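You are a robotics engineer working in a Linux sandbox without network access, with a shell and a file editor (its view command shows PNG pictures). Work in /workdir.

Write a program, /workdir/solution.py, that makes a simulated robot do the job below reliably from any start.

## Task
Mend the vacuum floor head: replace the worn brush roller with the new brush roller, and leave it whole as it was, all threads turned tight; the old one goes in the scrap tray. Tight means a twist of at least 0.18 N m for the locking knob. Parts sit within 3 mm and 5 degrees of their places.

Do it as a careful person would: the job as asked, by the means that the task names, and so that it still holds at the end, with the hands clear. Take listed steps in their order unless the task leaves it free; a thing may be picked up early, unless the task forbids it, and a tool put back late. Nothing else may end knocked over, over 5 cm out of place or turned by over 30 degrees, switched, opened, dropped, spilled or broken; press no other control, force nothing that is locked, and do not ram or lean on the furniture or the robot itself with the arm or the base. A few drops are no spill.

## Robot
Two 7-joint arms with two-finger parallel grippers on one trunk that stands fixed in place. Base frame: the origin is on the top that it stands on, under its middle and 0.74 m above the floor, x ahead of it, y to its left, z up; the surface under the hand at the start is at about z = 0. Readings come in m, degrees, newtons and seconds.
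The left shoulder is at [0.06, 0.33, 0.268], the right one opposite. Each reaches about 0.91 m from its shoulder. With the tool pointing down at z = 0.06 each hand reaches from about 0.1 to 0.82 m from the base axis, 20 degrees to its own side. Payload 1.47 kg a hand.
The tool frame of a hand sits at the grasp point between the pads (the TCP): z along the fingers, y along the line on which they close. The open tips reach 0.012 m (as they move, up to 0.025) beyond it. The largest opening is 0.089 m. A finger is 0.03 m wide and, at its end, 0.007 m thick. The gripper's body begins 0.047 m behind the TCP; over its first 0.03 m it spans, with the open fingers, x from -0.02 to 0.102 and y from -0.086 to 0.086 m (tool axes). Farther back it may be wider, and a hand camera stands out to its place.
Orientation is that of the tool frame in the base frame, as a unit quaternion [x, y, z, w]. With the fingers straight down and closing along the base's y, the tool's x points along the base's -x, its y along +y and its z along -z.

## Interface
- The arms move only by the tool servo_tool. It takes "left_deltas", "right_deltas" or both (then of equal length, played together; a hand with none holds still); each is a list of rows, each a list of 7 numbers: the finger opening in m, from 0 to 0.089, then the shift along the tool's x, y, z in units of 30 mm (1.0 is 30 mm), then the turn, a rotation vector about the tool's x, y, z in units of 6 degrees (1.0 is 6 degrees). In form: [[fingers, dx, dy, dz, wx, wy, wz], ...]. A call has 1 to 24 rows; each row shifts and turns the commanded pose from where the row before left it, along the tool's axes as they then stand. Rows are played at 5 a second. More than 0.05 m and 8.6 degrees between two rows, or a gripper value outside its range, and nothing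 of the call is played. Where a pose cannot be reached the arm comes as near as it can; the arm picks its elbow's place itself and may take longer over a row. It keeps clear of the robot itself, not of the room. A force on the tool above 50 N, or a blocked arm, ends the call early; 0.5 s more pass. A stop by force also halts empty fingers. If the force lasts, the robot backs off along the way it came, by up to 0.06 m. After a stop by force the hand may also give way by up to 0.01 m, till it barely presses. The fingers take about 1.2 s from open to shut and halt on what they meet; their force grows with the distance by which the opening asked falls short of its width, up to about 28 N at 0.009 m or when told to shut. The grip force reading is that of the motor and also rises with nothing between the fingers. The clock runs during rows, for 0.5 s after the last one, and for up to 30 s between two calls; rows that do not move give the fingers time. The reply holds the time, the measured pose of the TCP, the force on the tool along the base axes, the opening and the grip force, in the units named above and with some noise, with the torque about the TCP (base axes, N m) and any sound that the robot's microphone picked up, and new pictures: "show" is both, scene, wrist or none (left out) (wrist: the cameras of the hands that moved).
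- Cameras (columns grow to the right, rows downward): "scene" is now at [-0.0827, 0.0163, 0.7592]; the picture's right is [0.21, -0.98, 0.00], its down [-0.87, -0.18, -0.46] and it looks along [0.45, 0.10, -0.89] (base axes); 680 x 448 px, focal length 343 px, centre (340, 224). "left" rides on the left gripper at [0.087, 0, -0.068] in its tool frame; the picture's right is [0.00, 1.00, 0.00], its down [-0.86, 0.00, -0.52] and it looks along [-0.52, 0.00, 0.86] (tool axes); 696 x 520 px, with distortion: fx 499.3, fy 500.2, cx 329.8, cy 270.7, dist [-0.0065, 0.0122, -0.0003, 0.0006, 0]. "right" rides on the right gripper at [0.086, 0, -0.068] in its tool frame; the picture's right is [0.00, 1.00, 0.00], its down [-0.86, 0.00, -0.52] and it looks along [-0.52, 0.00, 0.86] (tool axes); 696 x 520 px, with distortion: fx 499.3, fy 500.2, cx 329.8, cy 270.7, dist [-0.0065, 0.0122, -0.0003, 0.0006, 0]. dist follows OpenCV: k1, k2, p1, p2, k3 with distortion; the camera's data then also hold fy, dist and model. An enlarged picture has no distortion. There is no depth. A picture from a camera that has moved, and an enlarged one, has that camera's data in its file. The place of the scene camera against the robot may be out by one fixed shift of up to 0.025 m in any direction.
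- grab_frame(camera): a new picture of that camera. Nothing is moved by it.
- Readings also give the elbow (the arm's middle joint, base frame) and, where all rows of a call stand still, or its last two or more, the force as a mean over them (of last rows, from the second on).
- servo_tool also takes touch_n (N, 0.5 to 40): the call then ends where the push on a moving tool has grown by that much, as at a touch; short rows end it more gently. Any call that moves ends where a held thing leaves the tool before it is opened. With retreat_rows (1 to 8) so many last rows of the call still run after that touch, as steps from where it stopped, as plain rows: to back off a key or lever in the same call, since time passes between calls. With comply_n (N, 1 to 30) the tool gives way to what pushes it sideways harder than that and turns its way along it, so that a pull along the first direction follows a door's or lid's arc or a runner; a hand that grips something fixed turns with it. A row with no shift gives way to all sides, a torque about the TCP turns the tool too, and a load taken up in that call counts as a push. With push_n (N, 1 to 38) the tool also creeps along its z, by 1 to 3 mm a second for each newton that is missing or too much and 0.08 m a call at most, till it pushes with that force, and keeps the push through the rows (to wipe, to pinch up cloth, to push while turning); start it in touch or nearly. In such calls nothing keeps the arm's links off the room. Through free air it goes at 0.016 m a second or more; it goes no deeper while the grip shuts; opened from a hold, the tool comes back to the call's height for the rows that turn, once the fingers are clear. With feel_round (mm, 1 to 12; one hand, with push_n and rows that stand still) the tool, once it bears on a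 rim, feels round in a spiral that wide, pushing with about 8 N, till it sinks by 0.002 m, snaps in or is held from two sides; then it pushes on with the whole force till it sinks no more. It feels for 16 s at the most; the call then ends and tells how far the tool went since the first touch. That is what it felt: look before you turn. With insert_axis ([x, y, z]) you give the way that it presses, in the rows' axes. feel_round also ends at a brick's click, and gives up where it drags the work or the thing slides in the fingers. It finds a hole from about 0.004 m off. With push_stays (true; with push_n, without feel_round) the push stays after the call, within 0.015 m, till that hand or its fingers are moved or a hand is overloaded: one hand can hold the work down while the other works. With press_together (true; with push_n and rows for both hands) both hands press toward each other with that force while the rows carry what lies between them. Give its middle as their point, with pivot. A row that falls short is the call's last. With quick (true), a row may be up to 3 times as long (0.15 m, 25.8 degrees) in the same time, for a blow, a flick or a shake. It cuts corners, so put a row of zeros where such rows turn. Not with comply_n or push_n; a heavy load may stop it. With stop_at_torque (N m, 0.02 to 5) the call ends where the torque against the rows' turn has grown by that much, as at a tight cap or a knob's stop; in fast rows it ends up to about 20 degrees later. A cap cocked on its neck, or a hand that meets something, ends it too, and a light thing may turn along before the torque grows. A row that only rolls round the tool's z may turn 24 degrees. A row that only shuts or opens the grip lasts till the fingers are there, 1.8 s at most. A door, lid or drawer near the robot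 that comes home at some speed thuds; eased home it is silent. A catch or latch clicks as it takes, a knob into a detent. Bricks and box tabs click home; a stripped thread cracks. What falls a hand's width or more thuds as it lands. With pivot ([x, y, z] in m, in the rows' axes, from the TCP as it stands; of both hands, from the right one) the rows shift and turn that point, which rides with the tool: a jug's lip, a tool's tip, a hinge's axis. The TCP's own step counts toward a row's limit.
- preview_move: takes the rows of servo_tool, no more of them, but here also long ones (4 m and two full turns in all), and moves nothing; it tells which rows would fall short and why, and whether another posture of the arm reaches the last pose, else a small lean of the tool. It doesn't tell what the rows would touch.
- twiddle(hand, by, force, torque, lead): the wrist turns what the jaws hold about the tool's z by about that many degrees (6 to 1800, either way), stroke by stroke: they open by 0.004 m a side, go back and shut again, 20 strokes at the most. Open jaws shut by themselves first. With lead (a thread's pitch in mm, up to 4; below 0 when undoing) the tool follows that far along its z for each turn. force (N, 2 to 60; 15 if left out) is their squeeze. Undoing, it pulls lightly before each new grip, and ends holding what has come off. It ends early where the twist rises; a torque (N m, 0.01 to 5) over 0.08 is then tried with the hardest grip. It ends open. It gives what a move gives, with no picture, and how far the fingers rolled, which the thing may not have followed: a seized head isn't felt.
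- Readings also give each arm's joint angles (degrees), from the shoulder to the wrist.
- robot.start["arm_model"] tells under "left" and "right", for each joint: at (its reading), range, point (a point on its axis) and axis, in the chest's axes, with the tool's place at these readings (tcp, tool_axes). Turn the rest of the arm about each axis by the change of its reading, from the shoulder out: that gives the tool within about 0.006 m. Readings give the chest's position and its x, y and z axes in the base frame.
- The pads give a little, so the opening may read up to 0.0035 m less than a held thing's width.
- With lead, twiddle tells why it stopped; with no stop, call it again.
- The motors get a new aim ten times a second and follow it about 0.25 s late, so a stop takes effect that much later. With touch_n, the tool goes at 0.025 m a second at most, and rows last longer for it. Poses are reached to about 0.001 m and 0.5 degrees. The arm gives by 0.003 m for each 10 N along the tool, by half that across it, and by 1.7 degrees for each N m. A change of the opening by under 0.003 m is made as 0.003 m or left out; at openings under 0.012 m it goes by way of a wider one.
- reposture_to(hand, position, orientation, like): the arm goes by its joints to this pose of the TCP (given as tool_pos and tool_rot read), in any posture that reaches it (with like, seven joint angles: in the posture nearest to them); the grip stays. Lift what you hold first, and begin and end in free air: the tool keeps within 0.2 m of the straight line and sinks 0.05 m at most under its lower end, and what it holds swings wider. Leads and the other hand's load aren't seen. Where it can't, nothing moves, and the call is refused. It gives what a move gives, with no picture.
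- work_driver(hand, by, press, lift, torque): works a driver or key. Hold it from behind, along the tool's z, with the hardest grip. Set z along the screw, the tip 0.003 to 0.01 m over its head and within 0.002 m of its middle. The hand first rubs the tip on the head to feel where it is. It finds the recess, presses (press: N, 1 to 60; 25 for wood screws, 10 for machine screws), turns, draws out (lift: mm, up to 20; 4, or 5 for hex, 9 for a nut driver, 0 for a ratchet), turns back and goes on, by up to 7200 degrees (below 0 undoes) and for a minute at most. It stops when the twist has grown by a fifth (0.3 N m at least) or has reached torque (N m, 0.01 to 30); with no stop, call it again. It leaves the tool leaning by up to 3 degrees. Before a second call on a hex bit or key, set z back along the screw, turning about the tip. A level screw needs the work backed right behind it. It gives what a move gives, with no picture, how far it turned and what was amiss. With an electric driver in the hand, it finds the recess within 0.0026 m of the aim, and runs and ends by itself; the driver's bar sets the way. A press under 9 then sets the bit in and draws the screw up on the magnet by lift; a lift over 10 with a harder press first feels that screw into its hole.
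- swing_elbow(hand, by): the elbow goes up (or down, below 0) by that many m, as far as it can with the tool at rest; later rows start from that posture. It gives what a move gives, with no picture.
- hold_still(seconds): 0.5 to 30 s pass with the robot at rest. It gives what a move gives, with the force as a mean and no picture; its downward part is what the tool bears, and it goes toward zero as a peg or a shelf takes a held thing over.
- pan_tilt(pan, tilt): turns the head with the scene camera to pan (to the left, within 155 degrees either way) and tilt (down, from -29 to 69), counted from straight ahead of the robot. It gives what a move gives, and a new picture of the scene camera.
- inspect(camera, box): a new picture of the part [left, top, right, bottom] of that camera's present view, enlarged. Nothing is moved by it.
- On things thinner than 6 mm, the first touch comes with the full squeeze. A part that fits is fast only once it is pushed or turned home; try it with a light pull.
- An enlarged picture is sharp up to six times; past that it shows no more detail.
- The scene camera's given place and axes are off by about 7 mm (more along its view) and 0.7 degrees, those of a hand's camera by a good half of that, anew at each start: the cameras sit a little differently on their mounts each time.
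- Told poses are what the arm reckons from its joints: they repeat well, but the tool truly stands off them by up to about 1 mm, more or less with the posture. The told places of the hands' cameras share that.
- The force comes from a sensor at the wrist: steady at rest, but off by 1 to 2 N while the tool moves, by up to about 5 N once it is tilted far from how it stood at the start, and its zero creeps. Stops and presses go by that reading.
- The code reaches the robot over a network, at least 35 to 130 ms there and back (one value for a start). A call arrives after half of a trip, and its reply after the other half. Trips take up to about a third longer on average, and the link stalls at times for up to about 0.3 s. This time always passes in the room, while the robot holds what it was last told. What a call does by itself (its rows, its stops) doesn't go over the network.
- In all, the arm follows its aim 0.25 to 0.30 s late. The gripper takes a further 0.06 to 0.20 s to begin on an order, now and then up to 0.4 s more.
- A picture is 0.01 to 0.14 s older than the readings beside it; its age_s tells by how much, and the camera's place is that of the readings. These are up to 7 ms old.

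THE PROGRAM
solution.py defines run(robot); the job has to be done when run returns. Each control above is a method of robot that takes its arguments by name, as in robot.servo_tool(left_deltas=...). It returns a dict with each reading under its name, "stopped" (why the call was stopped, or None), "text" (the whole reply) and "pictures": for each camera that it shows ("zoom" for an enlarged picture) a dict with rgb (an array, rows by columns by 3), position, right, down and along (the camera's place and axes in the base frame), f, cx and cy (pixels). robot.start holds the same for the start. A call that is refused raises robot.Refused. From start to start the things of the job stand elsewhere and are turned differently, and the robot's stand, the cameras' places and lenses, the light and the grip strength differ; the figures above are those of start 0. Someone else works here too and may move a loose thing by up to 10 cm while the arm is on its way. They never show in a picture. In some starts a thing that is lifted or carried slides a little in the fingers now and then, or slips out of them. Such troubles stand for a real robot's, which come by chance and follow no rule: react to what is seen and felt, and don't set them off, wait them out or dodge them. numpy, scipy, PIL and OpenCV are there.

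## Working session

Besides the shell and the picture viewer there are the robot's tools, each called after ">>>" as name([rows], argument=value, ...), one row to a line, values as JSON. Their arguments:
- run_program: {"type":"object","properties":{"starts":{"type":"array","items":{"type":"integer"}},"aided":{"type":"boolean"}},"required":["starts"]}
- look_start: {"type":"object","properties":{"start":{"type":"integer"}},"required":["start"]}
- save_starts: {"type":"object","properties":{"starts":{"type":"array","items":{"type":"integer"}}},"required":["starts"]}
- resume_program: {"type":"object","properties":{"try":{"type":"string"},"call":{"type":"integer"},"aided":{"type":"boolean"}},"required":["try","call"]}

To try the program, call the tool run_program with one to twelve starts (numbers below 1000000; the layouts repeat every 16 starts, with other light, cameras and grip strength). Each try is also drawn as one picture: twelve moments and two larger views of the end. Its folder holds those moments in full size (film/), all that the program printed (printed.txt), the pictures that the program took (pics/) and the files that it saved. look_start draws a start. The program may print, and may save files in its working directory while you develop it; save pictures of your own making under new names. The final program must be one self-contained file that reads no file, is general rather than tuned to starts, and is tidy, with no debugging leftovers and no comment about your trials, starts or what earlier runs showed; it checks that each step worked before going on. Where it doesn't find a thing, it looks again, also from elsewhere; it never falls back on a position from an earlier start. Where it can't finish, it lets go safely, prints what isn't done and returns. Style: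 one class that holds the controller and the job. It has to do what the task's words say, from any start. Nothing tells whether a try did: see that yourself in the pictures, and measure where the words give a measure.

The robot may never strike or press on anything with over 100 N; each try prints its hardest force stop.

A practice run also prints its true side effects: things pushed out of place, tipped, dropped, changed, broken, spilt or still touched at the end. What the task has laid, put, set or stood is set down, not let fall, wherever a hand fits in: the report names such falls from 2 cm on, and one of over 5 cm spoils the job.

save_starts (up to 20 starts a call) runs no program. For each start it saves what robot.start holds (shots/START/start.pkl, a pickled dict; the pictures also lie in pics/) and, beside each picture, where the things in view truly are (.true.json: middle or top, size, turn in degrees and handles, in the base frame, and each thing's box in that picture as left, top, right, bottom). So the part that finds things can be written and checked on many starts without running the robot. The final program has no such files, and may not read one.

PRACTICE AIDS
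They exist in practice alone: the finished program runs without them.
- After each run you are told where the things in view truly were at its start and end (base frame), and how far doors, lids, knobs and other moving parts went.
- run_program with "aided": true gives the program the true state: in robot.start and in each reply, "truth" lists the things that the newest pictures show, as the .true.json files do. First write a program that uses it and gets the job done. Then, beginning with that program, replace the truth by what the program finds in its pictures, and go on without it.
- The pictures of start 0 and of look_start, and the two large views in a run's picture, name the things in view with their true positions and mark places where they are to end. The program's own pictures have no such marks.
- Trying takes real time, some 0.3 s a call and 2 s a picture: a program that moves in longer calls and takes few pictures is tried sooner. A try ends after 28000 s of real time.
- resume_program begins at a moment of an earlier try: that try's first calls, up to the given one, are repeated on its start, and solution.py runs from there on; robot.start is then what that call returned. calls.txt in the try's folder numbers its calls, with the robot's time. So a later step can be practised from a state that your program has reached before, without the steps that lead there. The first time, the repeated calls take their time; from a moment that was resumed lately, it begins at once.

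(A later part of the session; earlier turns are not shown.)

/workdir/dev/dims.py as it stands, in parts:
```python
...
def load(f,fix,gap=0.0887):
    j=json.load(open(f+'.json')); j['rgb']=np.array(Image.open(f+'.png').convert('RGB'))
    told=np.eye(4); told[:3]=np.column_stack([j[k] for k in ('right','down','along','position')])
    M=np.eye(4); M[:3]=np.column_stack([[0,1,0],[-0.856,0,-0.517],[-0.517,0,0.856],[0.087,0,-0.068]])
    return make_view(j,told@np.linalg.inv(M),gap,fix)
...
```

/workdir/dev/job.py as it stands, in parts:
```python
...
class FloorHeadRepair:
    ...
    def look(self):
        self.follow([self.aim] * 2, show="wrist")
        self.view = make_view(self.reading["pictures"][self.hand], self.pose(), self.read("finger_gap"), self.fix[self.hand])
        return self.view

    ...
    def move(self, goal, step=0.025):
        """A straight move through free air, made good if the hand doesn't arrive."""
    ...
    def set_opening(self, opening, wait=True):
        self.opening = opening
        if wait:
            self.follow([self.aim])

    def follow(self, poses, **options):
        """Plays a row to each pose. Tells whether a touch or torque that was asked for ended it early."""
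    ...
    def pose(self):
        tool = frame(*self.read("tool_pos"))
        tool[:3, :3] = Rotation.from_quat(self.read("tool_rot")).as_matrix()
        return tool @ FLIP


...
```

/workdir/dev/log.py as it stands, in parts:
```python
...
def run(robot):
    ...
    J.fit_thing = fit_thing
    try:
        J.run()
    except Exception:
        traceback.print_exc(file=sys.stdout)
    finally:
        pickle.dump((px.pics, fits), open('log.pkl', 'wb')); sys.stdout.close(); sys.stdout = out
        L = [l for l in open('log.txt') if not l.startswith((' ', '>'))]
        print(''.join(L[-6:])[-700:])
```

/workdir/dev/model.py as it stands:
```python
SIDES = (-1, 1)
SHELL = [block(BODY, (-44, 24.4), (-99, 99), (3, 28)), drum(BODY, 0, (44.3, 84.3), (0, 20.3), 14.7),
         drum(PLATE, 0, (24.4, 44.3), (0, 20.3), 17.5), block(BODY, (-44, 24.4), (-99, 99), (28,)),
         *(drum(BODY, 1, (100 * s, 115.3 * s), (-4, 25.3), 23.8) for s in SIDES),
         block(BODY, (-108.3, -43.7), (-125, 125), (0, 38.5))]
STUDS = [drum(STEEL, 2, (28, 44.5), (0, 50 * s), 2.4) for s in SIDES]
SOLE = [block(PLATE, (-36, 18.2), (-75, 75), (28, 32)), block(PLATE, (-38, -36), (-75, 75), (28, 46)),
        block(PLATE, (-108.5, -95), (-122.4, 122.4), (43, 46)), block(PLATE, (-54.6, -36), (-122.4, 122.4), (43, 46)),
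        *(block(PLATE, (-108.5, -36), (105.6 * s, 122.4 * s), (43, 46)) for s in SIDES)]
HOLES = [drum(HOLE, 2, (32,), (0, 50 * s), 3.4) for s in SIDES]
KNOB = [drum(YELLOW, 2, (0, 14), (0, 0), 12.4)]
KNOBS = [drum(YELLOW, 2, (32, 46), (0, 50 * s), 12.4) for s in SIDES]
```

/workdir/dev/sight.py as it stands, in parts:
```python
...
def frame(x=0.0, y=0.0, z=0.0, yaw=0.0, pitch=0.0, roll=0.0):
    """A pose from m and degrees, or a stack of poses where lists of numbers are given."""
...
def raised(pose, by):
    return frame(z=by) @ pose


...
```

```bash
cd /workdir && cat dev/sight.py
```

```text
"""Replaces the worn brush roller of a vacuum floor head.

Things are found by fitting models of their shapes to the hand cameras' pictures. Poses are 4 x 4 matrices in the
base frame. A hand's pose has its origin at the TCP, z up along the fingers and x the way its camera looks.
"""
import itertools
from types import SimpleNamespace

import cv2
import numpy as np
from scipy.optimize import least_squares
from scipy.spatial.transform import Rotation


# ---------------------------------------------------------------------------------------------------- geometry

def frame(x=0.0, y=0.0, z=0.0, yaw=0.0, pitch=0.0, roll=0.0):
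    """A pose from m and degrees, or a stack of poses where lists of numbers are given."""
    numbers = np.stack(np.broadcast_arrays(x, y, z, yaw, pitch, roll), -1).astype(float)
    pose = np.zeros((*numbers.shape[:-1], 4, 4)) + np.eye(4)
    pose[..., :3, :3] = Rotation.from_euler("ZYX", numbers[..., 3:], degrees=True).as_matrix()
    pose[..., :3, 3] = numbers[..., :3]
    return pose


def apply(pose, points):
    return points @ pose[..., :3, :3].swapaxes(-1, -2) + pose[..., None, :3, 3]


def relative(base, pose):
    return np.linalg.inv(base) @ pose


def raised(pose, by):
    return frame(z=by) @ pose


def angles(pose):
    """Yaw, pitch and roll in degrees."""
    return Rotation.from_matrix(pose[..., :3, :3]).as_euler("ZYX", degrees=True).T


def apart(a, b):
    """Distance (m) and angle (degrees) between two poses."""
    step = relative(a, b)
    return np.linalg.norm(step[:3, 3]), np.degrees(Rotation.from_matrix(step[:3, :3]).magnitude())


def wrap(angle):
    return (angle + 180) % 360 - 180


def line(start, end, step, turn=8.0):
    """Poses from start (left out) to end, at most step (m) and turn (degrees) apart."""
    distance, angle = apart(start, end)
    shares = np.linspace(0, 1, int(max(distance / step, angle / turn) * 0.999) + 2)[1:, None]
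    change = relative(start, end)
    poses = frame(*(shares * change[:3, 3]).T)
    poses[:, :3, :3] = Rotation.from_rotvec(shares * Rotation.from_matrix(change[:3, :3]).as_rotvec()).as_matrix()
    return list(start @ poses)


def patch(low, high):
    """Points that cover a level rectangle."""
    axes = [np.linspace(a, b, int((b - a) / 0.02) + 2) for a, b in zip(low, high)]
    return np.array(list(itertools.product(*axes, [0.0])))


# ------------------------------------------------------------------------------------------------------ shapes
# A shape is a list of convex solids (colour, corners), the hindmost first. Measures are given in mm.

TABLE, BODY, PLATE, YELLOW, ORANGE, WORN, STEEL, RED, HIDDEN = range(9)
COLOURS = np.float32([[196, 186, 150], [56, 55, 53], [156, 158, 155], [205, 175, 60], [155, 75, 27], [97, 90, 76],
                      [130, 130, 124], [155, 57, 52], [40, 40, 40]])
SIDES = (-1, 1)


def block(colour, x, y, z):
    return colour, np.array(list(itertools.product(x, y, z))) / 1000


def drum(colour, axis, span, centre, radius):
    turn = np.linspace(0, 2 * np.pi, 24, endpoint=False)
    ring = np.c_[np.cos(turn), np.sin(turn)] * radius + centre
    return colour, np.vstack([np.insert(ring, axis, end, axis=1) for end in span]) / 1000


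def roller(colour):
    return [*(drum(STEEL, 0, (105 * s, 120 * s), (0, 0), 9) for s in SIDES), drum(colour, 0, (-105, 105), (0, 0), 18)]


def placed(shape, pose):
    return [(colour, apply(pose, corners)) for colour, corners in shape]


# The head and its sole plate have their origin on the table between the studs, with x toward the neck.
SHELL = [block(BODY, (-44, 24.4), (-99, 99), (3, 28)), drum(BODY, 0, (44.3, 84.3), (0, 20.3), 14.7),
         drum(PLATE, 0, (24.4, 44.3), (0, 20.3), 17.5), block(BODY, (-44, 24.4), (-99, 99), (28,)),
         *(drum(BODY, 1, (100 * s, 115.3 * s), (-4, 25.3), 23.8) for s in SIDES),
         block(BODY, (-108.3, -43.7), (-125, 125), (0, 38.5))]
STUDS = [drum(STEEL, 2, (28, 44), (0, 50 * s), 2.4) for s in SIDES]
SOLE = [block(PLATE, (-36, 18.2), (-75, 75), (28, 32)), block(PLATE, (-38, -36), (-75, 75), (28, 46)),
        block(PLATE, (-108.5, -95), (-122.4, 122.4), (43, 46)), block(PLATE, (-54.6, -36), (-122.4, 122.4), (43, 46)),
        *(block(PLATE, (-108.5, -36), (105.6 * s, 122.4 * s), (43, 46)) for s in SIDES)]
KNOB = [drum(YELLOW, 2, (0, 14), (0, 0), 12.4)]
TRAY = [block(RED, (-139, 139), (-41.5, 41.5), (0, 30))]


# ------------------------------------------------------------------------------------------------------ vision

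MIX = np.float32([[1 / 3, 2, 0], [1 / 3, -2, 2], [1 / 3, 0, -2]])
CELL = 0.004
CORNER = np.array([-0.1, -0.9])
GRID = CORNER + CELL * np.stack(np.meshgrid(np.arange(225), np.arange(450)), -1)


def features(rgb):
    """Log brightness and two log colour ratios: shading changes only the first."""
    return np.log(np.float32(rgb) + 16) @ MIX


SHADES = features(COLOURS)


def tip_reach(gap):
    """How far the finger tips stand beyond the TCP at this opening."""
    return np.sqrt(0.055 ** 2 - (gap / 2 - 0.009) ** 2) - 0.0295


def make_view(picture, hand_pose, gap, fix):
    """A picture ready for measuring. fix corrects the camera's told place; hidden marks the fingers and the rim."""
    lens = np.array([[picture["f"], 0, picture["cx"]], [0, picture.get("fy", picture["f"]), picture["cy"]], [0, 0, 1]])
    rgb = cv2.undistort(np.asarray(picture["rgb"]), lens, np.array(picture.get("dist", np.zeros(5)), float))
    told = np.eye(4)
    told[:3] = np.column_stack([picture[key] for key in ("right", "down", "along", "position")])
    view = SimpleNamespace(lens=lens, told=told, fix=fix, rgb=cv2.GaussianBlur(np.float32(rgb), (0, 0), 0.8),
                           hidden=np.ones(rgb.shape[:2], np.uint8))
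    view.hidden[4:-4, 4:-4] = 0
    tip, half = -1000 * tip_reach(gap), 500 * gap
    for s in SIDES:
        for _, corners in (block(HIDDEN, (-17, 17), (s * (half - 1.5), s * (half + 10)), (tip - 1.5, tip + 60)),
                           block(HIDDEN, (-17, 17), (s * half, s * (half + 17)), (tip + 18, tip + 60)),
                           block(HIDDEN, (-12, 12), (s * half, s * (half + 30)), (tip + 40, tip + 60))):
            cv2.fillConvexPoly(view.hidden, cv2.convexHull(np.int32(project(view, apply(hand_pose, corners)))), 1)
    return view


def project(view, points, fix=None):
    camera = view.told @ frame(*(view.fix if fix is None else fix))
    rays = (points - camera[:3, 3]) @ camera[:3, :3] @ view.lens.T
    return rays[..., :2] / np.maximum(rays[..., 2:], 0.01)


def sample(image, pixels, mode=cv2.INTER_LINEAR):
    return cv2.remap(image, np.float32(pixels), None, mode, borderMode=cv2.BORDER_REPLICATE)


def paint(shape, to_pixels, size):
    """Draws a shape: gives an image of colour numbers and each solid's outline as numbers of its corners."""
    labels, outlines = np.zeros(size, np.uint8), []
    for colour, corners in shape:
        pixels = np.float32(np.clip(to_pixels(corners), -3000, 3000))
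        outlines.append(cv2.convexHull(pixels, returnPoints=False)[:, 0])
        cv2.fillConvexPoly(labels, np.int32(np.round(pixels[outlines[-1]] * 16)), colour, shift=4)
    return labels, outlines


def outline(view, shape, pose, behind, before):
    """The visible outline of a shape: its points, their normals in the picture and the colour step across them."""
    cover = [(HIDDEN, corners) for _, corners in before]
    labels, hulls = paint([*behind, *placed(shape, pose), *cover], lambda p: project(view, p), view.hidden.shape)
    labels[view.hidden > 0] = HIDDEN
    a, b, colour = map(np.concatenate, zip(*((corners[hull], corners[np.roll(hull, -1)], np.full(len(hull), colour))
                                             for (colour, corners), hull in zip(shape, hulls[len(behind):]))))
    along = project(view, apply(pose, b)) - project(view, apply(pose, a))
    length = np.linalg.norm(along, axis=1) + 1e-9
    count = np.clip(np.round(length / 6), 1, 150).astype(int)
    edge = np.repeat(np.arange(len(a)), count)
    share = (np.arange(len(edge)) - np.repeat(np.cumsum(count) - count, count) + 0.5) / count[edge]
    points = a[edge] + (b - a)[edge] * share[:, None]
    normals = (along[:, ::-1] * (1, -1) / length[:, None])[edge]
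    across = project(view, apply(pose, points)) + normals * np.array([-2, 2, 4])[:, None, None]
    inner, outer, farther = sample(labels, across, cv2.INTER_NEAREST)
    step = SHADES[inner] - SHADES[outer]
    keep = (inner == colour[edge]) & (outer == farther) & (outer != HIDDEN) & (np.linalg.norm(step, axis=1) > 0.3)
    return points[keep], normals[keep], step[keep]


def find_edges(view, shape, pose, behind, before, reach):
    """Pairs the outline's points with picture edges of the right colours within reach (pixels).
    Gives the points, their normals, the edges' pixels and which of them were found."""
    points, normals, step = outline(view, shape, pose, behind, before)
    if not len(points):
        return points, normals, normals, np.zeros(0, bool)
    pixels = project(view, apply(pose, points))
    step[np.linalg.norm(step[:, 1:], axis=1) > 1.2 * abs(step[:, 0]), 0] = 0
    offsets = np.arange(-reach - 2, reach + 3)
    across = pixels[:, None] + normals[:, None] * offsets[:, None]
    seen = sum(sample(view.rgb, across + normals[:, None, ::-1] * (t, -t)) for t in (-2, 0, 2)) / 3 + 16
    profile = np.einsum("nsc,nc->ns", seen / seen.mean(1, keepdims=True) @ MIX, step / (step ** 2).sum(1)[:, None])
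    slope = profile[:, :-2] - profile[:, 2:]
    peak = (slope[:, 1:-1] >= slope[:, :-2]) & (slope[:, 1:-1] > slope[:, 2:])
    merit = peak * np.minimum(slope[:, 1:-1], 0.6) * (1 - 0.5 * (offsets[2:-2] / reach) ** 2)
    best = merit.argmax(1)
    low, top, high = (slope[np.arange(len(best)), best + i] for i in range(3))
    shift = offsets[2:-2][best] + np.clip((high - low) / (4 * top - 2 * low - 2 * high + 1e-9), -0.5, 0.5)
    return points, normals, pixels + normals * shift[:, None], merit.max(1) > 0.08


def fit(views, shape, start, slack, behind=(), before=(), reaches=(14, 7, 4), calibrate=False):
    """Moves a shape onto the edges in the views; slack tells how free it is along and about its own axes.
    With calibrate the camera's fix is fitted too. Gives the pose and the match: the share of the outline that
    lies on edges, taken along whichever of the shape's level axes is borne out less."""
    scale = np.r_[slack, np.array([0.005, 0.005, 0.008, 0.6, 0.6, 0.6]) * calibrate]
    state, free = np.r_[np.zeros(6), views[0].fix], scale > 0

    def errors(numbers):
        pose, fix = start @ frame(*numbers[:6]), numbers[6:] if calibrate else None
        return np.concatenate([((project(view, apply(pose, points), fix) - pixels) * normals).sum(1)
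                               for view, (points, normals, pixels, _) in zip(views, edges)])

    def misfit(x):
        state[free] = x * scale[free]
        return np.r_[errors(state)[found], 0.5 * x]

    for reach in reaches:
        edges = [find_edges(view, shape, start @ frame(*state[:6]), behind, before, reach) for view in views]
        found = np.concatenate([edge[3] for edge in edges])
        if found.sum() < 12:
            return start, 0.0
        misfit(least_squares(misfit, state[free] / scale[free], loss="cauchy", f_scale=reach / 4, max_nfev=15).x)
        if calibrate:
            views[0].fix[:] = state[6:]
    left = errors(state)
    weights = [(errors(state + 0.001 * np.eye(12)[axis]) - left) ** 2 for axis in (0, 1)]
    return start @ frame(*state[:6]), min(w[found & (abs(left) < 2.5)].sum() / (w.sum() + 1) for w in weights)


def split_table(view):
    """Which pixels show bare table (the large, smooth, beige regions), and each pixel's colour against the table's."""
    colours = features(cv2.GaussianBlur(view.rgb, (0, 0), 1.3))
    change = np.linalg.norm(np.dstack(np.gradient(colours * np.float32([1, 0.6, 0.6]), axis=(0, 1))), axis=2)
    smooth = np.uint8((change < 0.006 + 2 * np.median(change)) & (view.hidden == 0))
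    count, regions, stats, _ = cv2.connectedComponentsWithStats(cv2.erode(smooth, np.ones((5, 5))), connectivity=4)
    area = stats[:, cv2.CC_STAT_AREA] * (np.arange(count) > 0)
    mean = np.stack([np.bincount(regions.ravel(), colours[..., c].ravel()) for c in range(3)], 1) / stats[:, -1:]
    main = np.argmax(area * np.clip(mean[:, 2], 0.01, 0.6) * (mean[:, 1] < 0.5))
    alike = (area > 8000) & (abs(mean - mean[main]) < (0.9, 0.15, 0.15)).all(1)
    table = alike[regions] & (abs(colours - mean[main])[..., 1:] < 0.3).all(2)
    sums = cv2.blur(cv2.blur(np.dstack([colours, np.ones_like(change)]) * table[..., None], (101, 101)), (101, 101))
    local = (sums[..., :3] + 0.01 * mean[main]) / (sums[..., 3:] + 0.01)
    return cv2.dilate(np.uint8(table), np.ones((7, 7))), np.float32(colours - local)


def from_above(view, image, height):
    """An image of the view laid on the grid at that height, and which cells the view shows."""
    pixels = project(view, np.insert(GRID, 2, height, axis=2))
    return sample(image, pixels), sample(view.hidden, pixels, cv2.INTER_NEAREST) == 0


def read_map(cells, points):
    column, row = np.moveaxis(np.int32(np.clip((points[..., :2] - CORNER) / CELL + 0.5, 0, (224, 449))), -1, 0)
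    return cells[row, column]


def distance_map(free):
    return cv2.distanceTransform(np.uint8(free), cv2.DIST_L2, 5) * CELL


def candidates(views, shape, height, allowed):
    """Level poses at which the colours in the views look most like the shape, with its origin at that height."""
    corners = np.vstack([corners for _, corners in shape])
    colours = sorted({colour for colour, _ in shape} - {STEEL})
    usual = SHADES[colours] - SHADES[TABLE]
    likeness, seen = np.zeros((*GRID.shape[:2], len(colours)), np.float32), 0
    for view in views:
        table, contrast = split_table(view)
        top, shown = from_above(view, np.dstack([contrast, table]), height + 0.8 * corners[:, 2].max())
        spreads = np.array([0.35, 0.15, 0.15]) + 0.25 * abs(usual) * (0, 1, 1)
        like = np.exp(-0.5 * (((top[..., None, :3] - usual) / spreads) ** 2).sum(-1))
        likeness += like * (1 - top[..., 3:]) * shown[..., None]
        seen = seen + shown
    likeness /= np.maximum(seen, 1)[..., None]
    size = int(np.linalg.norm(corners[:, :2], axis=1).max() / CELL) + 5
    yaws, scores = np.arange(0, 360 if size > 10 else 1, 6), []
    for yaw in yaws:
        labels, _ = paint(placed(shape, frame(yaw=yaw)), lambda p: p[:, :2] / CELL + size, (2 * size + 1,) * 2)
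        ring = (cv2.dilate(labels, np.ones((7, 7))) > 0) & (cv2.dilate(labels, np.ones((3, 3))) == 0)
        scores.append(sum(cv2.filter2D(likeness[..., i], -1, np.float32(
            (labels == colour) / (labels == colour).sum() - 0.7 * ring / ring.sum())) for i, colour in enumerate(colours)))
    score, best = np.max(scores, 0) * allowed / len(colours), np.argmax(scores, 0)
    for _ in range(3):
        cell = np.unravel_index(score.argmax(), score.shape)
        if score[cell] > 0.08:
            yield frame(*GRID[cell], height, yaws[best[cell]])
        score[np.linalg.norm(GRID - GRID[cell], axis=2) < 0.03] = 0
```

```bash
cd /workdir && ls runs/016_start0; head -120 runs/016_start0/log.txt | cut -c1-260
```

```text
calls.txt
film
film.png
log.pkl
log.txt
map.png
pics
printed.txt
solution.py
> attempt find the head, the new roller and the tray
> survey
    #1 t3.2 l repos n0  (398.1 79.8 450.3|179.9 20.1 -0.1) e0.0/0.0 F[0.0, -0.1, -0.3] Mz0.01 g0.0887 J3,7 0.4,44.6 
    #2 t4.3 l servo n2 {'show': 'wrist'} (398.3 79.8 450.1|180.0 20.1 -0.1) e0.2/0.2 F[0.3, 0.1, -0.2] Mz0.0 g0.0887 J3,7 0.4,44.7 
    #3 t6.0 l repos n0  (397.8 270.1 449.7|179.9 19.9 -0.1) e0.0/0.0 F[0.2, 0.0, 0.1] Mz-0.01 g0.0887 J3,7 0.0,13.2 
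    #4 t7.1 l servo n2 {'show': 'wrist'} (397.9 269.8 449.7|179.9 19.9 -0.1) e0.5/0.2 F[-0.1, 0.0, 0.1] Mz0.0 g0.0887 J3,7 0.0,13.3 
    #5 t8.8 l repos n0  (398.5 470.3 449.7|-179.9 20.2 0.1) e0.0/0.0 F[0.0, 0.0, -0.1] Mz0.0 g0.0887 J3,7 -0.3,-28.5 
    #6 t9.9 l servo n2 {'show': 'wrist'} (398.5 470.3 449.7|-179.8 20.2 0.0) e0.5/0.3 F[0.2, -0.3, -0.1] Mz0.01 g0.0887 J3,7 -0.3,-28.5 
    #7 t14.6 r repos n0  (398.1 -79.7 450.4|-179.9 19.9 0.1) e0.0/0.0 F[-0.1, 0.3, 0.2] Mz-0.03 g0.0887 J3,7 1.5,44.2 
    #8 t15.7 r servo n2 {'show': 'wrist'} (398.2 -79.9 449.7|-179.9 19.9 0.1) e0.3/0.2 F[0.1, -0.1, -0.2] Mz-0.02 g0.0887 J3,7 1.5,44.1 
    #9 t18.1 r repos n0  (398.0 -270.0 449.8|179.7 19.9 -0.2) e0.0/0.0 F[0.2, 0.0, -0.1] Mz-0.01 g0.0887 J3,7 0.1,13.3 
    #10 t19.1 r servo n2 {'show': 'wrist'} (398.0 -270.0 449.8|179.7 19.9 -0.2) e0.3/0.3 F[0.1, 0.2, -0.1] Mz-0.02 g0.0887 J3,7 0.1,13.3 
    #11 t20.9 r repos n0  (398.6 -469.5 450.0|179.9 19.7 -0.1) e0.0/0.0 F[-0.3, -0.3, -0.1] Mz0.01 g0.0887 J3,7 -0.2,-28.4 
    #12 t22.0 r servo n2 {'show': 'wrist'} (398.5 -469.1 450.1|179.9 19.7 0.1) e0.9/0.3 F[-0.1, -0.1, -0.1] Mz-0.01 g0.0887 J3,7 -0.1,-28.2 
  fit floor head v6 m0.68 (314.3 51.4 0.0|-47.1 0.0 0.0) moved 1.8 err [-0.3  1.6  0. ]
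  fit floor head v6 m0.14 (301.0 80.3 0.0|95.4 0.0 0.0) moved 1.1 err [-3.8  8.7  0. ]
  fit floor head v6 m0.10 (387.0 119.4 0.0|-46.9 0.0 0.0) moved 3.0 err [72.4 69.6  0. ]
  fit new brush roller v6 m0.90 (342.6 429.1 16.8|34.1 -0.7 0.0) moved 5.4 err [-1.4  1.1 -1.2]
  fit new brush roller v6 m0.08 (364.7 443.8 17.5|34.4 0.0 0.0) moved 3.3 err [20.7 15.8 -0.5]
  fit new brush roller v6 m0.13 (326.2 417.5 17.6|34.3 -0.3 0.0) moved 14.9 err [-17.8 -10.5  -0.4]
  fit new brush roller v6 m0.90 (342.6 429.0 16.8|34.1 -0.7 0.0) moved 33.0 err [-1.4  1.  -1.2]
  fit new brush roller v6 m0.11 (361.8 441.9 17.5|34.4 -0.1 -0.0) moved 32.2 err [17.8 13.9 -0.5]
  fit new brush roller v6 m0.12 (327.1 418.1 17.6|34.3 -0.3 0.0) moved 35.5 err [-16.9  -9.9  -0.4]
  fit scrap tray v6 m0.74 (401.7 -260.1 0.0|0.0 0.0 0.0) moved 1.7 
  fit scrap tray v6 m0.00 (417.2 -260.1 0.0|-0.0 0.0 0.0) moved 14.8 
  fit scrap tray v6 m0.02 (372.8 -260.1 0.0|0.0 0.0 0.0) moved 4.8 
> map_table
> attempt first locking knob take off the first locking knob
> calibrate
    #13 t33.0 r servo n24  (238.0 68.7 218.6|1.4 -6.9 0.0) e0.8/0.3 F[-0.1, 0.1, 0.3] Mz-0.01 g0.0887 J3,7 42.0,-115.3 
    #14 t34.1 r servo n2  (230.4 65.3 206.6|10.6 -8.3 0.2) e0.9/0.4 F[0.2, -0.1, 0.3] Mz-0.03 g0.0887 J3,7 41.1,-123.7 
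    #15 t36.8 r repos n0  (230.4 66.4 207.5|10.5 -8.1 -0.0) e0.0/0.0 F[0.0, -0.2, 0.2] Mz-0.01 g0.0887 J3,7 -5.0,-115.2 
    #16 t37.9 r servo n2 {'show': 'wrist'} (230.4 66.4 207.5|10.5 -8.1 -0.0) e0.7/0.1 F[-0.3, -0.3, 0.0] Mz-0.02 g0.0887 J3,7 -5.0,-115.2 
    #17 t40.9 r servo n11  (288.5 81.9 170.3|-74.6 -0.1 0.1) e0.7/0.2 F[0.0, 0.1, 0.2] Mz-0.02 g0.0887 J3,7 -9.3,-45.0 
    #18 t41.7 r servo n1  (289.4 81.9 150.6|-74.5 -0.2 -0.0) e0.7/0.2 F[0.1, 0.4, 0.3] Mz-0.02 g0.0887 J3,7 -9.1,-45.5 
    #19 t42.8 r servo n2 {'show': 'wrist'} (289.3 82.1 150.8|-74.5 -0.2 -0.0) e0.4/0.2 F[-0.1, 0.0, 0.4] Mz-0.01 g0.0887 J3,7 -9.1,-45.4 
    #20 t43.7 r servo n1  (288.4 82.4 170.3|-74.5 -0.2 -0.0) e0.7/0.2 F[0.2, -0.5, 0.6] Mz-0.01 g0.0887 J3,7 -8.8,-45.0 
    #21 t46.9 r servo n12  (325.2 86.0 214.2|-164.6 0.0 -0.1) e0.8/0.1 F[0.2, -0.2, 0.3] Mz0.0 g0.0887 J3,7 -11.0,41.2 
    #22 t48.0 r servo n2 {'show': 'wrist'} (324.8 86.1 214.9|-164.5 0.0 -0.1) e1.2/0.1 F[0.2, 0.2, 0.1] Mz-0.02 g0.0887 J3,7 -11.0,41.2 
    #23 t50.9 r servo n11  (298.2 56.4 170.5|110.5 -8.0 0.1) e0.5/0.1 F[0.1, 0.1, 0.1] Mz0.0 g0.0887 J3,7 -10.7,119.7 
    #24 t51.8 r servo n1  (298.3 55.7 149.7|110.6 -8.0 0.1) e0.8/0.2 F[0.2, 0.1, 0.2] Mz0.0 g0.0887 J3,7 -10.5,118.5 
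    #25 t52.9 r servo n2 {'show': 'wrist'} (298.2 55.8 150.0|110.6 -8.0 0.1) e1.0/0.2 F[0.2, 0.0, 0.2] Mz-0.01 g0.0887 J3,7 -10.5,118.5 
  fit floor head v4 m0.58 (315.7 49.8 0.0|-47.7 0.0 0.0) moved 2.2 err [1.3 0.1 0. ]
  fix [ 2.9 -1.6 -3.8  0.6 -0.5 -0.4]
> pick first locking knob
    #26 t54.0 r servo n1  (298.4 56.4 170.8|110.6 -8.1 0.0) e0.8/0.1 F[0.0, 0.3, 0.0] Mz0.0 g0.0887 J3,7 -10.2,119.6 
    #27 t56.3 r servo n7  (278.4 15.4 212.7|93.6 0.0 0.0) e0.8/0.1 F[0.3, -0.4, 0.2] Mz-0.01 g0.0887 J3,7 -3.0,144.5 
    #28 t57.3 r servo n2 {'show': 'wrist'} (278.6 15.5 213.2|93.8 0.0 0.0) e0.9/0.1 F[0.1, -0.1, 0.1] Mz0.0 g0.0887 J3,7 -3.0,144.4 
  fit floor head v1 m0.67 (316.4 49.4 0.0|-47.7 0.0 0.0) moved 0.8 err [ 2.  -0.3  0. ]
    #29 t58.9 r servo n4  (279.6 16.3 113.0|93.8 0.2 0.3) e0.8/0.4 F[0.1, -0.2, -0.2] Mz-0.02 g0.0375 J3,7 -2.0,143.8 
    #30 t60.0 r servo n2 {'show': 'wrist'} (279.6 16.2 113.3|93.8 0.1 0.1) e0.9/0.1 F[0.2, -0.2, 0.3] Mz-0.02 g0.0375 J3,7 -2.0,143.8 
  fit floor head v1 m0.47 (316.0 49.3 0.0|-47.7 0.0 0.0) moved 0.4 err [ 1.6 -0.4  0. ]
  fit floor head v1 m0.47 (316.0 49.3 0.0|-47.7 0.0 0.0) moved 0.4 err [ 1.6 -0.4  0. ]
> lower
    #31 t61.0 r servo n1  (279.3 15.5 92.7|93.8 0.2 0.3) e0.3/0.4 F[0.0, 0.3, 0.3] Mz0.0 g0.0375 J3,7 -1.8,143.7 
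    #32 t63.7 r servo n10 {'touch_n': 3} (279.5 15.5 63.2|93.8 0.1 0.1) e0.8/0.2 F[0.1, 0.4, 0.2] Mz-0.01 g0.0375 J3,7 -1.5,143.5 
  short 0.7
    #33 t64.8 r servo n2 {'show': 'wrist'} (279.6 15.7 63.5|93.8 0.1 0.1) e1.1/0.2 F[0.0, -0.1, 0.0] Mz-0.02 g0.0375 J3,7 -1.5,143.5 
  fit floor head v1 m0.45 (314.6 50.3 0.0|-46.5 0.0 0.0) moved 1.8 err [-0.   0.5  0. ]
  fit floor head v1 m0.46 (314.7 50.4 0.0|-46.6 0.0 0.0) moved 1.7 err [0.1 0.5 0. ]
    #34 t66.5 r servo n1  (279.4 15.6 63.4|93.8 0.1 0.1) e1.0/0.2 F[0.3, -0.1, 0.7] Mz0.06 g0.026 J3,7 -1.5,143.6 
  in_hand (0.4 0.0 -31.5|0.0 -0.1 -0.1)
> unscrew first locking knob
    #35 t69.8 r servo n13 {'push_n': 20} (279.1 18.6 58.9|121.1 -0.2 -0.1) e4.7/0.7 F[-5.8, -4.4, 22.0] Mz-0.3 g0.0248 J3,7 1.4,116.9 
    #36 t73.1 r servo n13 {'push_n': 25} (279.1 18.4 58.4|149.5 -0.2 -0.4) e0.5/0.5 F[-5.6, -4.0, 23.1] Mz-0.04 g0.0248 J3,7 4.5,88.7 
    #37 t75.8 r servo n10  (283.0 19.2 58.5|21.9 -0.6 0.2) e4.0/0.6 F[1.2, -3.0, 20.0] Mz-0.04 g0.0248 J3,7 30.7,-138.3 
    #38 t77.3 r servo n4  (283.0 19.2 58.5|22.3 -0.7 0.1) e4.7/0.6 F[1.7, -0.8, 16.8] Mz-0.04 g0.0248 J3,7 30.8,-138.6 
    #39 t78.8 r servo n4  (282.9 19.1 58.5|22.3 -0.9 0.2) e6.8/0.7 F[4.0, 2.5, 8.6] Mz-0.02 g0.0248 J3,7 30.7,-138.4 
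    #40 t80.7 r servo n5  (278.6 15.2 78.0|22.4 0.3 -0.3) e11.5/0.9 F[0.0, 0.3, -7.5] Mz0.0 g0.0248 J3,7 32.1,-141.9 
While trying to take off the first locking knob: the first locking knob is caught
> let_go
> park first locking knob
    #41 t82.6 r servo n1  (279.4 15.6 88.8|22.4 0.0 0.0) e11.5/0.5 F[-0.1, 0.1, -7.7] Mz-0.02 g0.0248 J3,7 32.3,-143.4 
    #42 t83.7 r servo n2  (279.3 15.6 88.7|22.4 0.0 0.0) e11.6/0.5 F[0.3, 0.0, -7.7] Mz-0.01 g0.0248 J3,7 32.4,-143.4 
    #43 t84.5 r servo n1  (278.9 18.6 100.4|22.5 -0.2 0.2) e0.5/0.4 F[0.0, -0.2, -7.8] Mz0.0 g0.0248 J3,7 32.6,-144.2 
    #44 t87.3 r servo n10  (299.4 -99.8 99.8|-29.9 0.3 -0.1) e0.3/0.3 F[0.2, 0.2, -7.5] Mz-0.01 g0.0248 J3,7 24.7,-114.0 
    #45 t88.4 r servo n2 {'show': 'wrist'} (299.4 -99.5 99.7|-29.8 0.3 -0.1) e0.5/0.4 F[0.0, 0.0, -7.3] Mz-0.01 g0.0248 J3,7 24.8,-113.9 
> track_held
  fit first locking knob v1 m0.85 (303.3 -101.1 68.5|-29.8 0.3 -0.2) moved 4.0 err [ 5.4 -2.1 -5.5]
  in_hand (4.4 0.7 -31.1|0.0 -0.1 -0.1)
> lower
    #46 t89.7 r servo n2  (296.1 -97.3 72.3|-29.9 -0.2 0.2) e1.6/0.3 F[0.8, 0.0, -6.1] Mz-0.03 g0.0248 J3,7 26.3,-111.5 
    #47 t91.4 r servo n16 {'touch_n': 3} (295.4 -97.9 61.3|-29.9 0.0 0.0) e38.2/0.1 F[-0.2, 0.0, -6.5] Mz-0.02 g0.0248 J3,7 26.5,-110.5 stopped in row 5 (right hand): the force on the tool changed by as much as was asked; the 
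  short 30.1
While letting go: the spot isn't free
> park first locking knob
    #48 t92.8 r servo n2  (295.4 -98.8 100.1|-29.9 0.7 -0.4) e0.6/0.8 F[0.2, 0.1, -7.3] Mz-0.01 g0.0248 J3,7 24.4,-113.8 
    #49 t94.3 r servo n4  (376.6 -137.0 100.3|-44.9 0.2 0.2) e0.5/0.2 F[-0.2, 0.3, -7.9] Mz0.01 g0.0248 J3,7 19.7,-106.8 
    #50 t95.4 r servo n2 {'show': 'wrist'} (376.3 -137.0 100.1|-44.9 0.1 0.2) e0.5/0.1 F[0.1, 0.2, -7.8] Mz0.0 g0.0248 J3,7 19.7,-106.8 
> track_held
  fit first locking knob v1 m0.99 (379.9 -139.8 67.9|-44.9 0.0 0.1) moved 1.1 err [ 4.8 -3.8 -6.1]
  in_hand (4.4 0.7 -31.1|0.0 -0.1 -0.1)
> lower
    #51 t96.6 r servo n2  (377.5 -136.0 76.6|-44.9 -0.5 0.2) e5.7/0.6 F[-2.1, 1.1, 3.7] Mz-0.03 g0.026 J3,7 20.2,-104.1 
    #52 t97.7 r servo n2  (377.6 -135.9 76.5|-44.9 -0.5 0.2) e5.7/0.6 F[-1.8, -0.1, 5.4] Mz0.0 g0.026 J3,7 20.2,-104.1 
    #53 t98.6 r servo n1  (377.8 -136.0 76.5|-44.9 -0.2 0.3) e5.7/0.4 F[-4.1, 2.4, 14.8] Mz0.0 g0.026 J3,7 20.0,-104.8 
    #54 t99.7 r servo n2  (378.0 -136.0 76.5|-44.8 -0.2 0.3) e5.8/0.5 F[-3.4, 2.1, 14.6] Mz0.01 g0.026 J3,7 20.0,-104.9 
    #55 t100.6 r servo n1  (378.4 -135.8 76.3|-44.9 -0.1 0.1) e5.7/0.2 F[-5.2, -0.4, 25.2] Mz0.15 g0.026 J3,7 20.0,-104.8 
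    #56 t101.7 r servo n2  (378.6 -135.7 76.3|-44.9 -0.1 0.1) e5.8/0.2 F[-4.7, -0.1, 24.3] Mz0.17 g0.026 J3,7 20.0,-104.8 
While letting go: the hand doesn't get there
> lower
    #57 t102.8 r servo n17 {'touch_n': 3} (378.2 -136.1 76.5|-45.0 -0.4 0.0) e50.5/0.3 F[-0.6, -0.2, -4.2] Mz-0.07 g0.026 J3,7 20.1,-104.2 stopped in row 2 (right hand): the force on the tool changed by as much as was asked; the 
  short 50.5
    #58 t104.9 r servo n1  (378.5 -135.8 75.9|-45.0 -0.0 0.3) e0.6/0.2 F[0.1, 0.3, 0.5] Mz-0.01 g0.038 J3,7 19.9,-105.1 
    #59 t106.2 r servo n3  (377.6 -136.1 115.6|-45.0 0.0 0.4) e1.0/0.1 F[0.0, 0.2, 0.1] Mz-0.01 g0.038 J3,7 19.3,-107.2 
    #60 t107.5 r servo n1  (377.8 -136.0 115.8|-45.0 -0.0 0.3) e0.7/0.0 F[0.0, 0.2, 0.3] Mz-0.01 g0.048 J3,7 19.3,-107.2 
    #61 t108.8 r servo n3  (377.5 -136.1 170.7|-45.0 0.0 0.4) e0.8/0.1 F[-0.1, -0.1, 0.0] Mz-0.02 g0.048 J3,7 17.9,-108.6 
> pick first locking knob
> seek first locking knob
    #62 t111.1 r servo n8  (405.3 -71.0 276.1|-109.1 0.1 0.2) e0.5/0.3 F[-0.1, -0.1, 0.2] Mz-0.01 g0.0887 J3,7 27.6,-38.1 
    #63 t112.6 r repos n0  (405.4 -71.5 275.7|-109.4 0.0 0.2) e0.0/0.0 F[0.3, 0.3, 0.2] Mz0.0 g0.0887 J3,7 0.3,-33.7 
    #64 t113.7 r servo n2 {'show': 'wrist'} (405.4 -71.2 275.9|-109.4 0.1 0.2) e0.3/0.3 F[0.1, 0.2, 0.2] Mz-0.01 g0.0887 J3,7 0.5,-33.7 
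    #65 t116.7 r servo n11  (452.4 -150.8 275.5|170.7 0.1 -0.1) e0.6/0.2 F[0.3, 0.1, 0.3] Mz-0.01 g0.0887 J3,7 -0.2,33.9 
    #66 t117.8 r servo n2 {'show': 'wrist'} (452.3 -150.5 275.6|170.8 0.1 -0.1) e0.4/0.2 F[0.3, -0.1, 0.3] Mz-0.02 g0.0887 J3,7 -0.2,33.8 
  fit first locking knob v2 m0.53 (372.7 -145.3 29.3|0.0 0.0 0.0) moved 33.1 err [ -4.3 -11.3 -19.7]
  fit first locking knob v2 m0.26 (474.9 -216.4 -6.8|0.0 0.0 0.0) moved 8.6 err [  6.9 -40.4 -54.8]
  fit first locking knob v2 m0.69 (466.6 -176.3 45.4|0.0 0.0 0.0) moved 46.6 err [-1.4 -0.3 -2.6]
  fit first locking knob v2 m0.82 (467.8 -176.2 50.0|0.0 0.0 0.0) moved 20.7 err [-0.2 -0.2  2. ]
  fit first locking knob v2 m0.53 (372.7 -145.3 29.2|0.0 0.0 0.0) moved 1.7 err [ -4.3 -11.3 -19.8]
    #67 t120.7 r servo n8  (467.2 -176.2 230.5|105.0 0.0 -0.2) e0.6/0.2 F[-0.4, 0.2, 0.7] Mz-0.01 g0.0887 J3,7 2.4,95.4 
```

```bash
cd /workdir && sed -n 33,38p runs/016_start0/calls.txt | cut -c1-400; cat dev/base.py; cat dev/e11.py; cat dev/mk.sh; ls runs; cut -c1-330 runs/015_start0/printed.txt | tail -40
```

```text
33 64.8 s servo_tool
34 66.5 s servo_tool
35 69.8 s servo_tool
36 73.1 s servo_tool
37 75.8 s servo_tool
38 77.3 s servo_tool
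import numpy as np, cv2, pickle, time
from scipy.spatial.transform import Rotation as Rot

def down(yaw, lean=0.0):
    """tool pointing down; yaw = heading of the camera's view (tool -x)"""
    return Rot.from_euler('z', yaw, degrees=True).as_matrix() @ Rot.from_euler('y', -lean, degrees=True).as_matrix() @ np.diag([-1., 1., -1.])

class Ctl:
    def __init__(s, robot):
        s.r = robot; s.last = robot.start; s.gap = {h: robot.start[h+'_finger_gap'] for h in ('left','right')}
        s.n=0
    def pose(s, h):
        return np.array(s.last[h+'_tool_pos']), Rot.from_quat(s.last[h+'_tool_rot']).as_matrix()
    def rows(s, h, p1, R1, gap=None, step=0.04, turn=8.0, start=None):
        p0, R0 = start or s.pose(h)
        if gap is None: gap = s.gap[h]
        rv = Rot.from_matrix(R0.T @ R1).as_rotvec()
        n = max(1, int(np.ceil(max(np.linalg.norm(p1-p0)/step, np.degrees(np.linalg.norm(rv))/turn))))
        out=[]; R=R0
        for i in range(n):
            d = R.T @ (p1-p0)/n
            out.append([gap, *(d/0.03), *(np.degrees(rv)/n/6)])
            R = R @ Rot.from_rotvec(rv/n).as_matrix()
        return [[float(x) for x in r] for r in out]
    def servo(s, h, rows, **kw):
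        for i in range(0, len(rows), 24):
            s.last = s.r.servo_tool(**{h+'_deltas': rows[i:i+24]}, **kw)
            s.gap[h] = rows[-1][0]
            if s.last['stopped']: print('STOP', s.last['stopped']); break
        return s.last
    def move(s, h, p, R=None, gap=None, step=0.04, turn=8.0, **kw):
        if R is None: R = s.pose(h)[1]
        r = s.servo(h, s.rows(h, np.array(p,float), R, gap, step, turn), **kw)
        q,Q = s.pose(h)
        print('move', h, np.round(p,4), 'err', np.round((q-p)*1000,1), round(np.degrees(Rot.from_matrix(Q.T@R).magnitude()),2), 'F', r[h+'_contact_force'], 'gap', r[h+'_finger_gap'], r[h+'_joint angles'])
        return r
    def grip(s,h,gap):
        r = s.servo(h, [[gap,0,0,0,0,0,0]])
        print('grip', gap, r[h+'_finger_gap'], r[h+'_grasp_force'], r[h+'_contact_force'])
        return r
    def look(s, h, target, yaw, dist, lean=0):
        R = down(yaw, lean)
        cam = np.array([0.087,0,-0.068]); al=np.array([-0.52,0,0.856])
        p = np.array(target) - R@(cam+al*dist)
        return s.move(h, p, R, show='wrist')
    def thing(s, name, rep=None):
        rep = rep or s.r.start
        return [t for t in rep['truth'] if t['name']==name and 'centre' in t]
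def txt(r,h='right'):
    o='left' if h=='right' else 'right'
    return ' | '.join(l.replace(h+'_','') for l in r['text'].split('\n') if not l.startswith((o+'_',o+' j','chest','head',h+'_elbow',h+'_tool_rot',h+' joints allow')))
def short(r,h='right'):
    R=Rot.from_quat(r[h+'_tool_rot']).as_matrix()
    return f"t{r['time_s']} p{r[h+'_tool_pos']} yaw{np.degrees(np.arctan2(-R[1,0],-R[0,0])):.1f} F{r[h+'_contact_force']} M{r[h+'_moment']} g{r[h+'_finger_gap']} {r['stopped'] or ''}"
def tr(r,*keys):
    print([ (t['name'][:12],t['centre'],t['yaw'],t['tilt']) for t in r['truth'] if 'centre' in t and any(k in t['name'] for k in keys)])
def go(robot):
    c=Ctl(robot); h='right'; c.gap[h]=0
    print(short(c.last,h))
    S=np.array([0.3504,0.0835,0]); ya=150
    for dx,dy in ((1.5,0),(0,-2.5),(-3,2),(0.9,0)):
        g=S+[dx/1000,dy/1000,0.06]
        c.servo(h,c.rows(h,g+[0,0,0.018],down(ya)))
        r=c.servo(h,c.rows(h,g,down(ya),step=0.002),touch_n=2); print('KNOB',dx,dy,np.round((c.pose(h)[0]-S)*1000,1),short(r,h)[:110])
        if c.pose(h)[0][2]>0.069:
            r=c.servo(h,[[0,0,0,0,0,0,0]]*3,push_n=5,feel_round=4); print('FEEL',np.round((c.pose(h)[0]-S)*1000,1),txt(r,h))
        r=shot(c,h,'x'); tr(r,'head','knob'); S[:2]=c.pose(h)[0][:2]
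        if dx==0.9: break
        c.servo(h,c.rows(h,c.pose(h)[0]+[0,0,0.012],c.pose(h)[1]))
    # J7 positive with +wz ?
    for k in range(12):
        n=int((165-c.last[h+'_joint angles'][6])//12)
        r=c.servo(h,[[0,0,0,0,0,0,2]]*min(n,24),push_n=4,stop_at_torque=0.06); print('STROKE',n,short(r,h),r[h+'_joint angles'][6])
        r=shot(c,h,'x'); tr(r,'head','knob')
        if c.last['stopped']: break
        if k<2:
            r=c.servo(h,[[0,0,0,-0.08,0,0,0]]+[[0]*7]*3); print('PULL',r[h+'_mean force']); c.servo(h,[[0,0,0,0.04,0,0,0]])
        c.grip(h,0.036)
        c.servo(h,[[0.036,0,0,0,0,0,-4]]*12); 
        y=yawof(c.pose(h)[1]); c.servo(h,c.rows(h,np.r_[S[:2],0.0655-0.0008*k],down(y))); c.grip(h,0)
    for k in range(14):
        r=c.servo(h,[[0]*7]*(5 if k==0 else 0)+[[0,0,0,0,0,0,0.5],[0]*7,[0]*7],push_n=15); print('TIGHT',short(r,h))
        if k%2: r=shot(c,h,'x'); tr(r,'head','knob')
    c.grip(h,0.036)
cat dev/base.py dev/vis.py dev/model.py > solution.py; sed -n '1,/^def go/p' dev/e7.py | head -n -1 >> solution.py; cat $1 >> solution.py; python3 -c "import solution"
002_start1
003_start0
004_start0
005_start0
006_start0
007_start0
008_start0
010_start2
010_start4
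011_start1
011_start10
011_start11
011_start12
011_start13
011_start15
011_start3
011_start5
011_start6
011_start7
011_start8
011_start9
012_start0
013_start0
014_start0
015_start0
016_start0
016_start14
```

```bash
cd /workdir && python3 -c "
import pickle
p,f=pickle.load(open('runs/016_start0/log.pkl','rb'))
for q in p[11:14]:
    print(q['n'])
    for t in q['truth']: print('  ',t)
"
```

```text
30
   {'name': 'vacuum floor head', 'centre': [0.306, 0.059, 0.024], 'size': [0.25, 0.195, 0.048], 'yaw': -137.0, 'tilt': 0, 'foot_top_z': [0.0, 0.049]}
   {'name': 'new brush roller', 'centre': [0.344, 0.428, 0.018], 'size': [0.24, 0.036, 0.036], 'yaw': -146.0, 'tilt': 0, 'foot_top_z': [0.0, 0.036]}
   {'name': 'sole plate', 'centre': [0.284, 0.083, 0.037], 'size': [0.25, 0.128, 0.018], 'yaw': -137.0, 'tilt': 0, 'foot_top_z': [0.028, 0.046]}
   {'name': 'locking knob', 'centre': [0.352, 0.084, 0.039], 'size': [0.026, 0.025, 0.014], 'yaw': -137.0, 'tilt': 0, 'foot_top_z': [0.032, 0.046]}
   {'name': 'locking knob', 'centre': [0.278, 0.016, 0.039], 'size': [0.026, 0.025, 0.014], 'yaw': -137.0, 'tilt': 0, 'foot_top_z': [0.032, 0.046]}
   {'name': 'worn brush roller', 'centre': [0.264, 0.105, 0.026], 'size': [0.24, 0.036, 0.036], 'yaw': -137.0, 'tilt': 3, 'foot_top_z': [0.007, 0.045]}
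   {'name': 'scrap tray', 'centre': [0.4, -0.26, 0.015], 'size': [0.085, 0.28, 0.03], 'yaw': -90.0, 'tilt': 0, 'foot_top_z': [0.0, 0.03]}
   {'name': 'brush rest', 'centre': [0.412, 0.333, 0.013], 'size': [0.122, 0.194, 0.026], 'yaw': -84.0, 'tilt': 0, 'foot_top_z': [0.0, 0.026]}
   {'name': 'leaflet', 'centre': [0.655, 0.117, 0.133], 'size': [0.42, 0.193, 0.265], 'yaw': -90.0, 'tilt': 0, 'foot_top_z': [0.0, 0.265]}
   {'name': 'motor filters box', 'centre': [0.43, 0.64, 0.07], 'size': [0.1, 0.055, 0.14], 'yaw': -78.0, 'tilt': 0, 'foot_top_z': [0.0, 0.14]}
33
   {'name': 'vacuum floor head', 'centre': [0.306, 0.059, 0.024], 'size': [0.25, 0.195, 0.048], 'yaw': -137.0, 'tilt': 0, 'foot_top_z': [0.0, 0.049]}
   {'name': 'new brush roller', 'centre': [0.344, 0.428, 0.018], 'size': [0.24, 0.036, 0.036], 'yaw': -146.0, 'tilt': 0, 'foot_top_z': [0.0, 0.036]}
   {'name': 'sole plate', 'centre': [0.284, 0.083, 0.037], 'size': [0.25, 0.128, 0.018], 'yaw': -137.0, 'tilt': 0, 'foot_top_z': [0.028, 0.046]}
   {'name': 'locking knob', 'centre': [0.352, 0.084, 0.039], 'size': [0.026, 0.025, 0.014], 'yaw': -137.0, 'tilt': 0, 'foot_top_z': [0.032, 0.046]}
   {'name': 'locking knob', 'centre': [0.278, 0.016, 0.039], 'size': [0.026, 0.025, 0.014], 'yaw': -137.0, 'tilt': 0, 'foot_top_z': [0.032, 0.046]}
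   {'name': 'worn brush roller', 'centre': [0.264, 0.105, 0.026], 'size': [0.24, 0.036, 0.036], 'yaw': -137.0, 'tilt': 3, 'foot_top_z': [0.007, 0.045]}
   {'name': 'scrap tray', 'centre': [0.4, -0.26, 0.015], 'size': [0.085, 0.28, 0.03], 'yaw': -90.0, 'tilt': 0, 'foot_top_z': [0.0, 0.03]}
   {'name': 'brush rest', 'centre': [0.412, 0.333, 0.013], 'size': [0.122, 0.194, 0.026], 'yaw': -84.0, 'tilt': 0, 'foot_top_z': [0.0, 0.026]}
   {'name': 'leaflet', 'centre': [0.655, 0.117, 0.133], 'size': [0.42, 0.193, 0.265], 'yaw': -90.0, 'tilt': 0, 'foot_top_z': [0.0, 0.265]}
   {'name': 'motor filters box', 'centre': [0.43, 0.64, 0.07], 'size': [0.1, 0.055, 0.14], 'yaw': -78.0, 'tilt': 0, 'foot_top_z': [0.0, 0.14]}
45
   {'name': 'vacuum floor head', 'centre': [0.347, -0.095, 0.06], 'size': [0.25, 0.195, 0.048], 'yaw': 170.0, 'tilt': 6, 'foot_top_z': [0.023, 0.098]}
   {'name': 'new brush roller', 'centre': [0.344, 0.428, 0.018], 'size': [0.24, 0.036, 0.036], 'yaw': -146.0, 'tilt': 0, 'foot_top_z': [0.0, 0.036]}
   {'name': 'sole plate', 'centre': [0.354, -0.062, 0.073], 'size': [0.25, 0.128, 0.018], 'yaw': 170.0, 'tilt': 6, 'foot_top_z': [0.052, 0.095]}
   {'name': 'locking knob', 'centre': [0.395, -0.116, 0.07], 'size': [0.026, 0.025, 0.014], 'yaw': 170.0, 'tilt': 6, 'foot_top_z': [0.062, 0.078]}
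   {'name': 'locking knob', 'centre': [0.298, -0.099, 0.081], 'size': [0.026, 0.025, 0.014], 'yaw': 78.0, 'tilt': 6, 'foot_top_z': [0.072, 0.089]}
   {'name': 'worn brush roller', 'centre': [0.359, -0.033, 0.063], 'size': [0.24, 0.036, 0.036], 'yaw': 170.0, 'tilt': 6, 'foot_top_z': [0.032, 0.093]}
   {'name': 'scrap tray', 'centre': [0.4, -0.26, 0.015], 'size': [0.085, 0.28, 0.03], 'yaw': -90.0, 'tilt': 0, 'foot_top_z': [0.0, 0.03]}
   {'name': 'wheel wax tin lid', 'centre': [0.41, -0.42, 0.027], 'size': [0.074, 0.074, 0.002], 'yaw': -90.0, 'tilt': 0, 'foot_top_z': [0.026, 0.028]}
   {'name': 'wheel wax tin', 'centre': [0.41, -0.42, 0.013], 'size': [0.072, 0.072, 0.025], 'yaw': -90.0, 'tilt': 0, 'foot_top_z': [0.0, 0.025]}
   {'name': 'leaflet', 'centre': [0.655, 0.117, 0.133], 'size': [0.42, 0.193, 0.265], 'yaw': -90.0, 'tilt': 0, 'foot_top_z': [0.0, 0.265]}
   {'name': 'motor filters box', 'centre': [0.43, 0.64, 0.07], 'size': [0.1, 0.055, 0.14], 'yaw': -78.0, 'tilt': 0, 'foot_top_z': [0.0, 0.14]}
```

```bash
cd /workdir && sed -i 's/^        J.run()$/        go(J, px) if "go" in globals() else J.run()/' dev/log.py && sed -i "s/print(''.join(L\[-6:\])\[-700:\])/print(''.join(L[-6:])[-700:] if 'go' not in globals() else '')/" dev/log.py && cat > dev/x1.py <<'EOF'
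def tr(px, *keys):
    print('   TRUTH', [(t['name'][-8:], t['centre'], t['yaw']) for t in px.truth if any(k in t['name'] for k in keys)])
def go(J, px):
    J.hand='right'; J.aim=J.pose(); J.opening=0.038
    J.move(frame(0.2785,0.016,0.0625,93.8))
    J.set_opening(0); J.look(); tr(px,'head','knob')
    for i in range(18):
        J.follow([J.aim@frame(yaw=3)]*3)
        if i%3==2: J.look(); tr(px,'head','knob')
    for dz in (1,1,1,1,1):
        J.follow([raised(J.aim,-dz/1000)]*3)
    J.look(); tr(px,'head','knob')
    for i in range(15):
        J.follow([J.aim@frame(yaw=3)]*3)
        if i%3==2: J.look(); tr(px,'head','knob')
    print(J.reading['text'])
EOF
sh dev/build.sh dev dev/x1.py; cat dev/build.sh
```

```text
if [ "$1" = final ]; then cat dev/sight.py dev/job.py > solution.py; else cat dev/sight.py dev/job.py dev/log.py $1 > solution.py; fi; python3 -c "import solution"cat: dev: Is a directory
```

```bash
cd /workdir && sh dev/build.sh dev/x1.py && tail -5 solution.py
```

```text
    J.look(); tr(px,'head','knob')
    for i in range(15):
        J.follow([J.aim@frame(yaw=3)]*3)
        if i%3==2: J.look(); tr(px,'head','knob')
    print(J.reading['text'])
```

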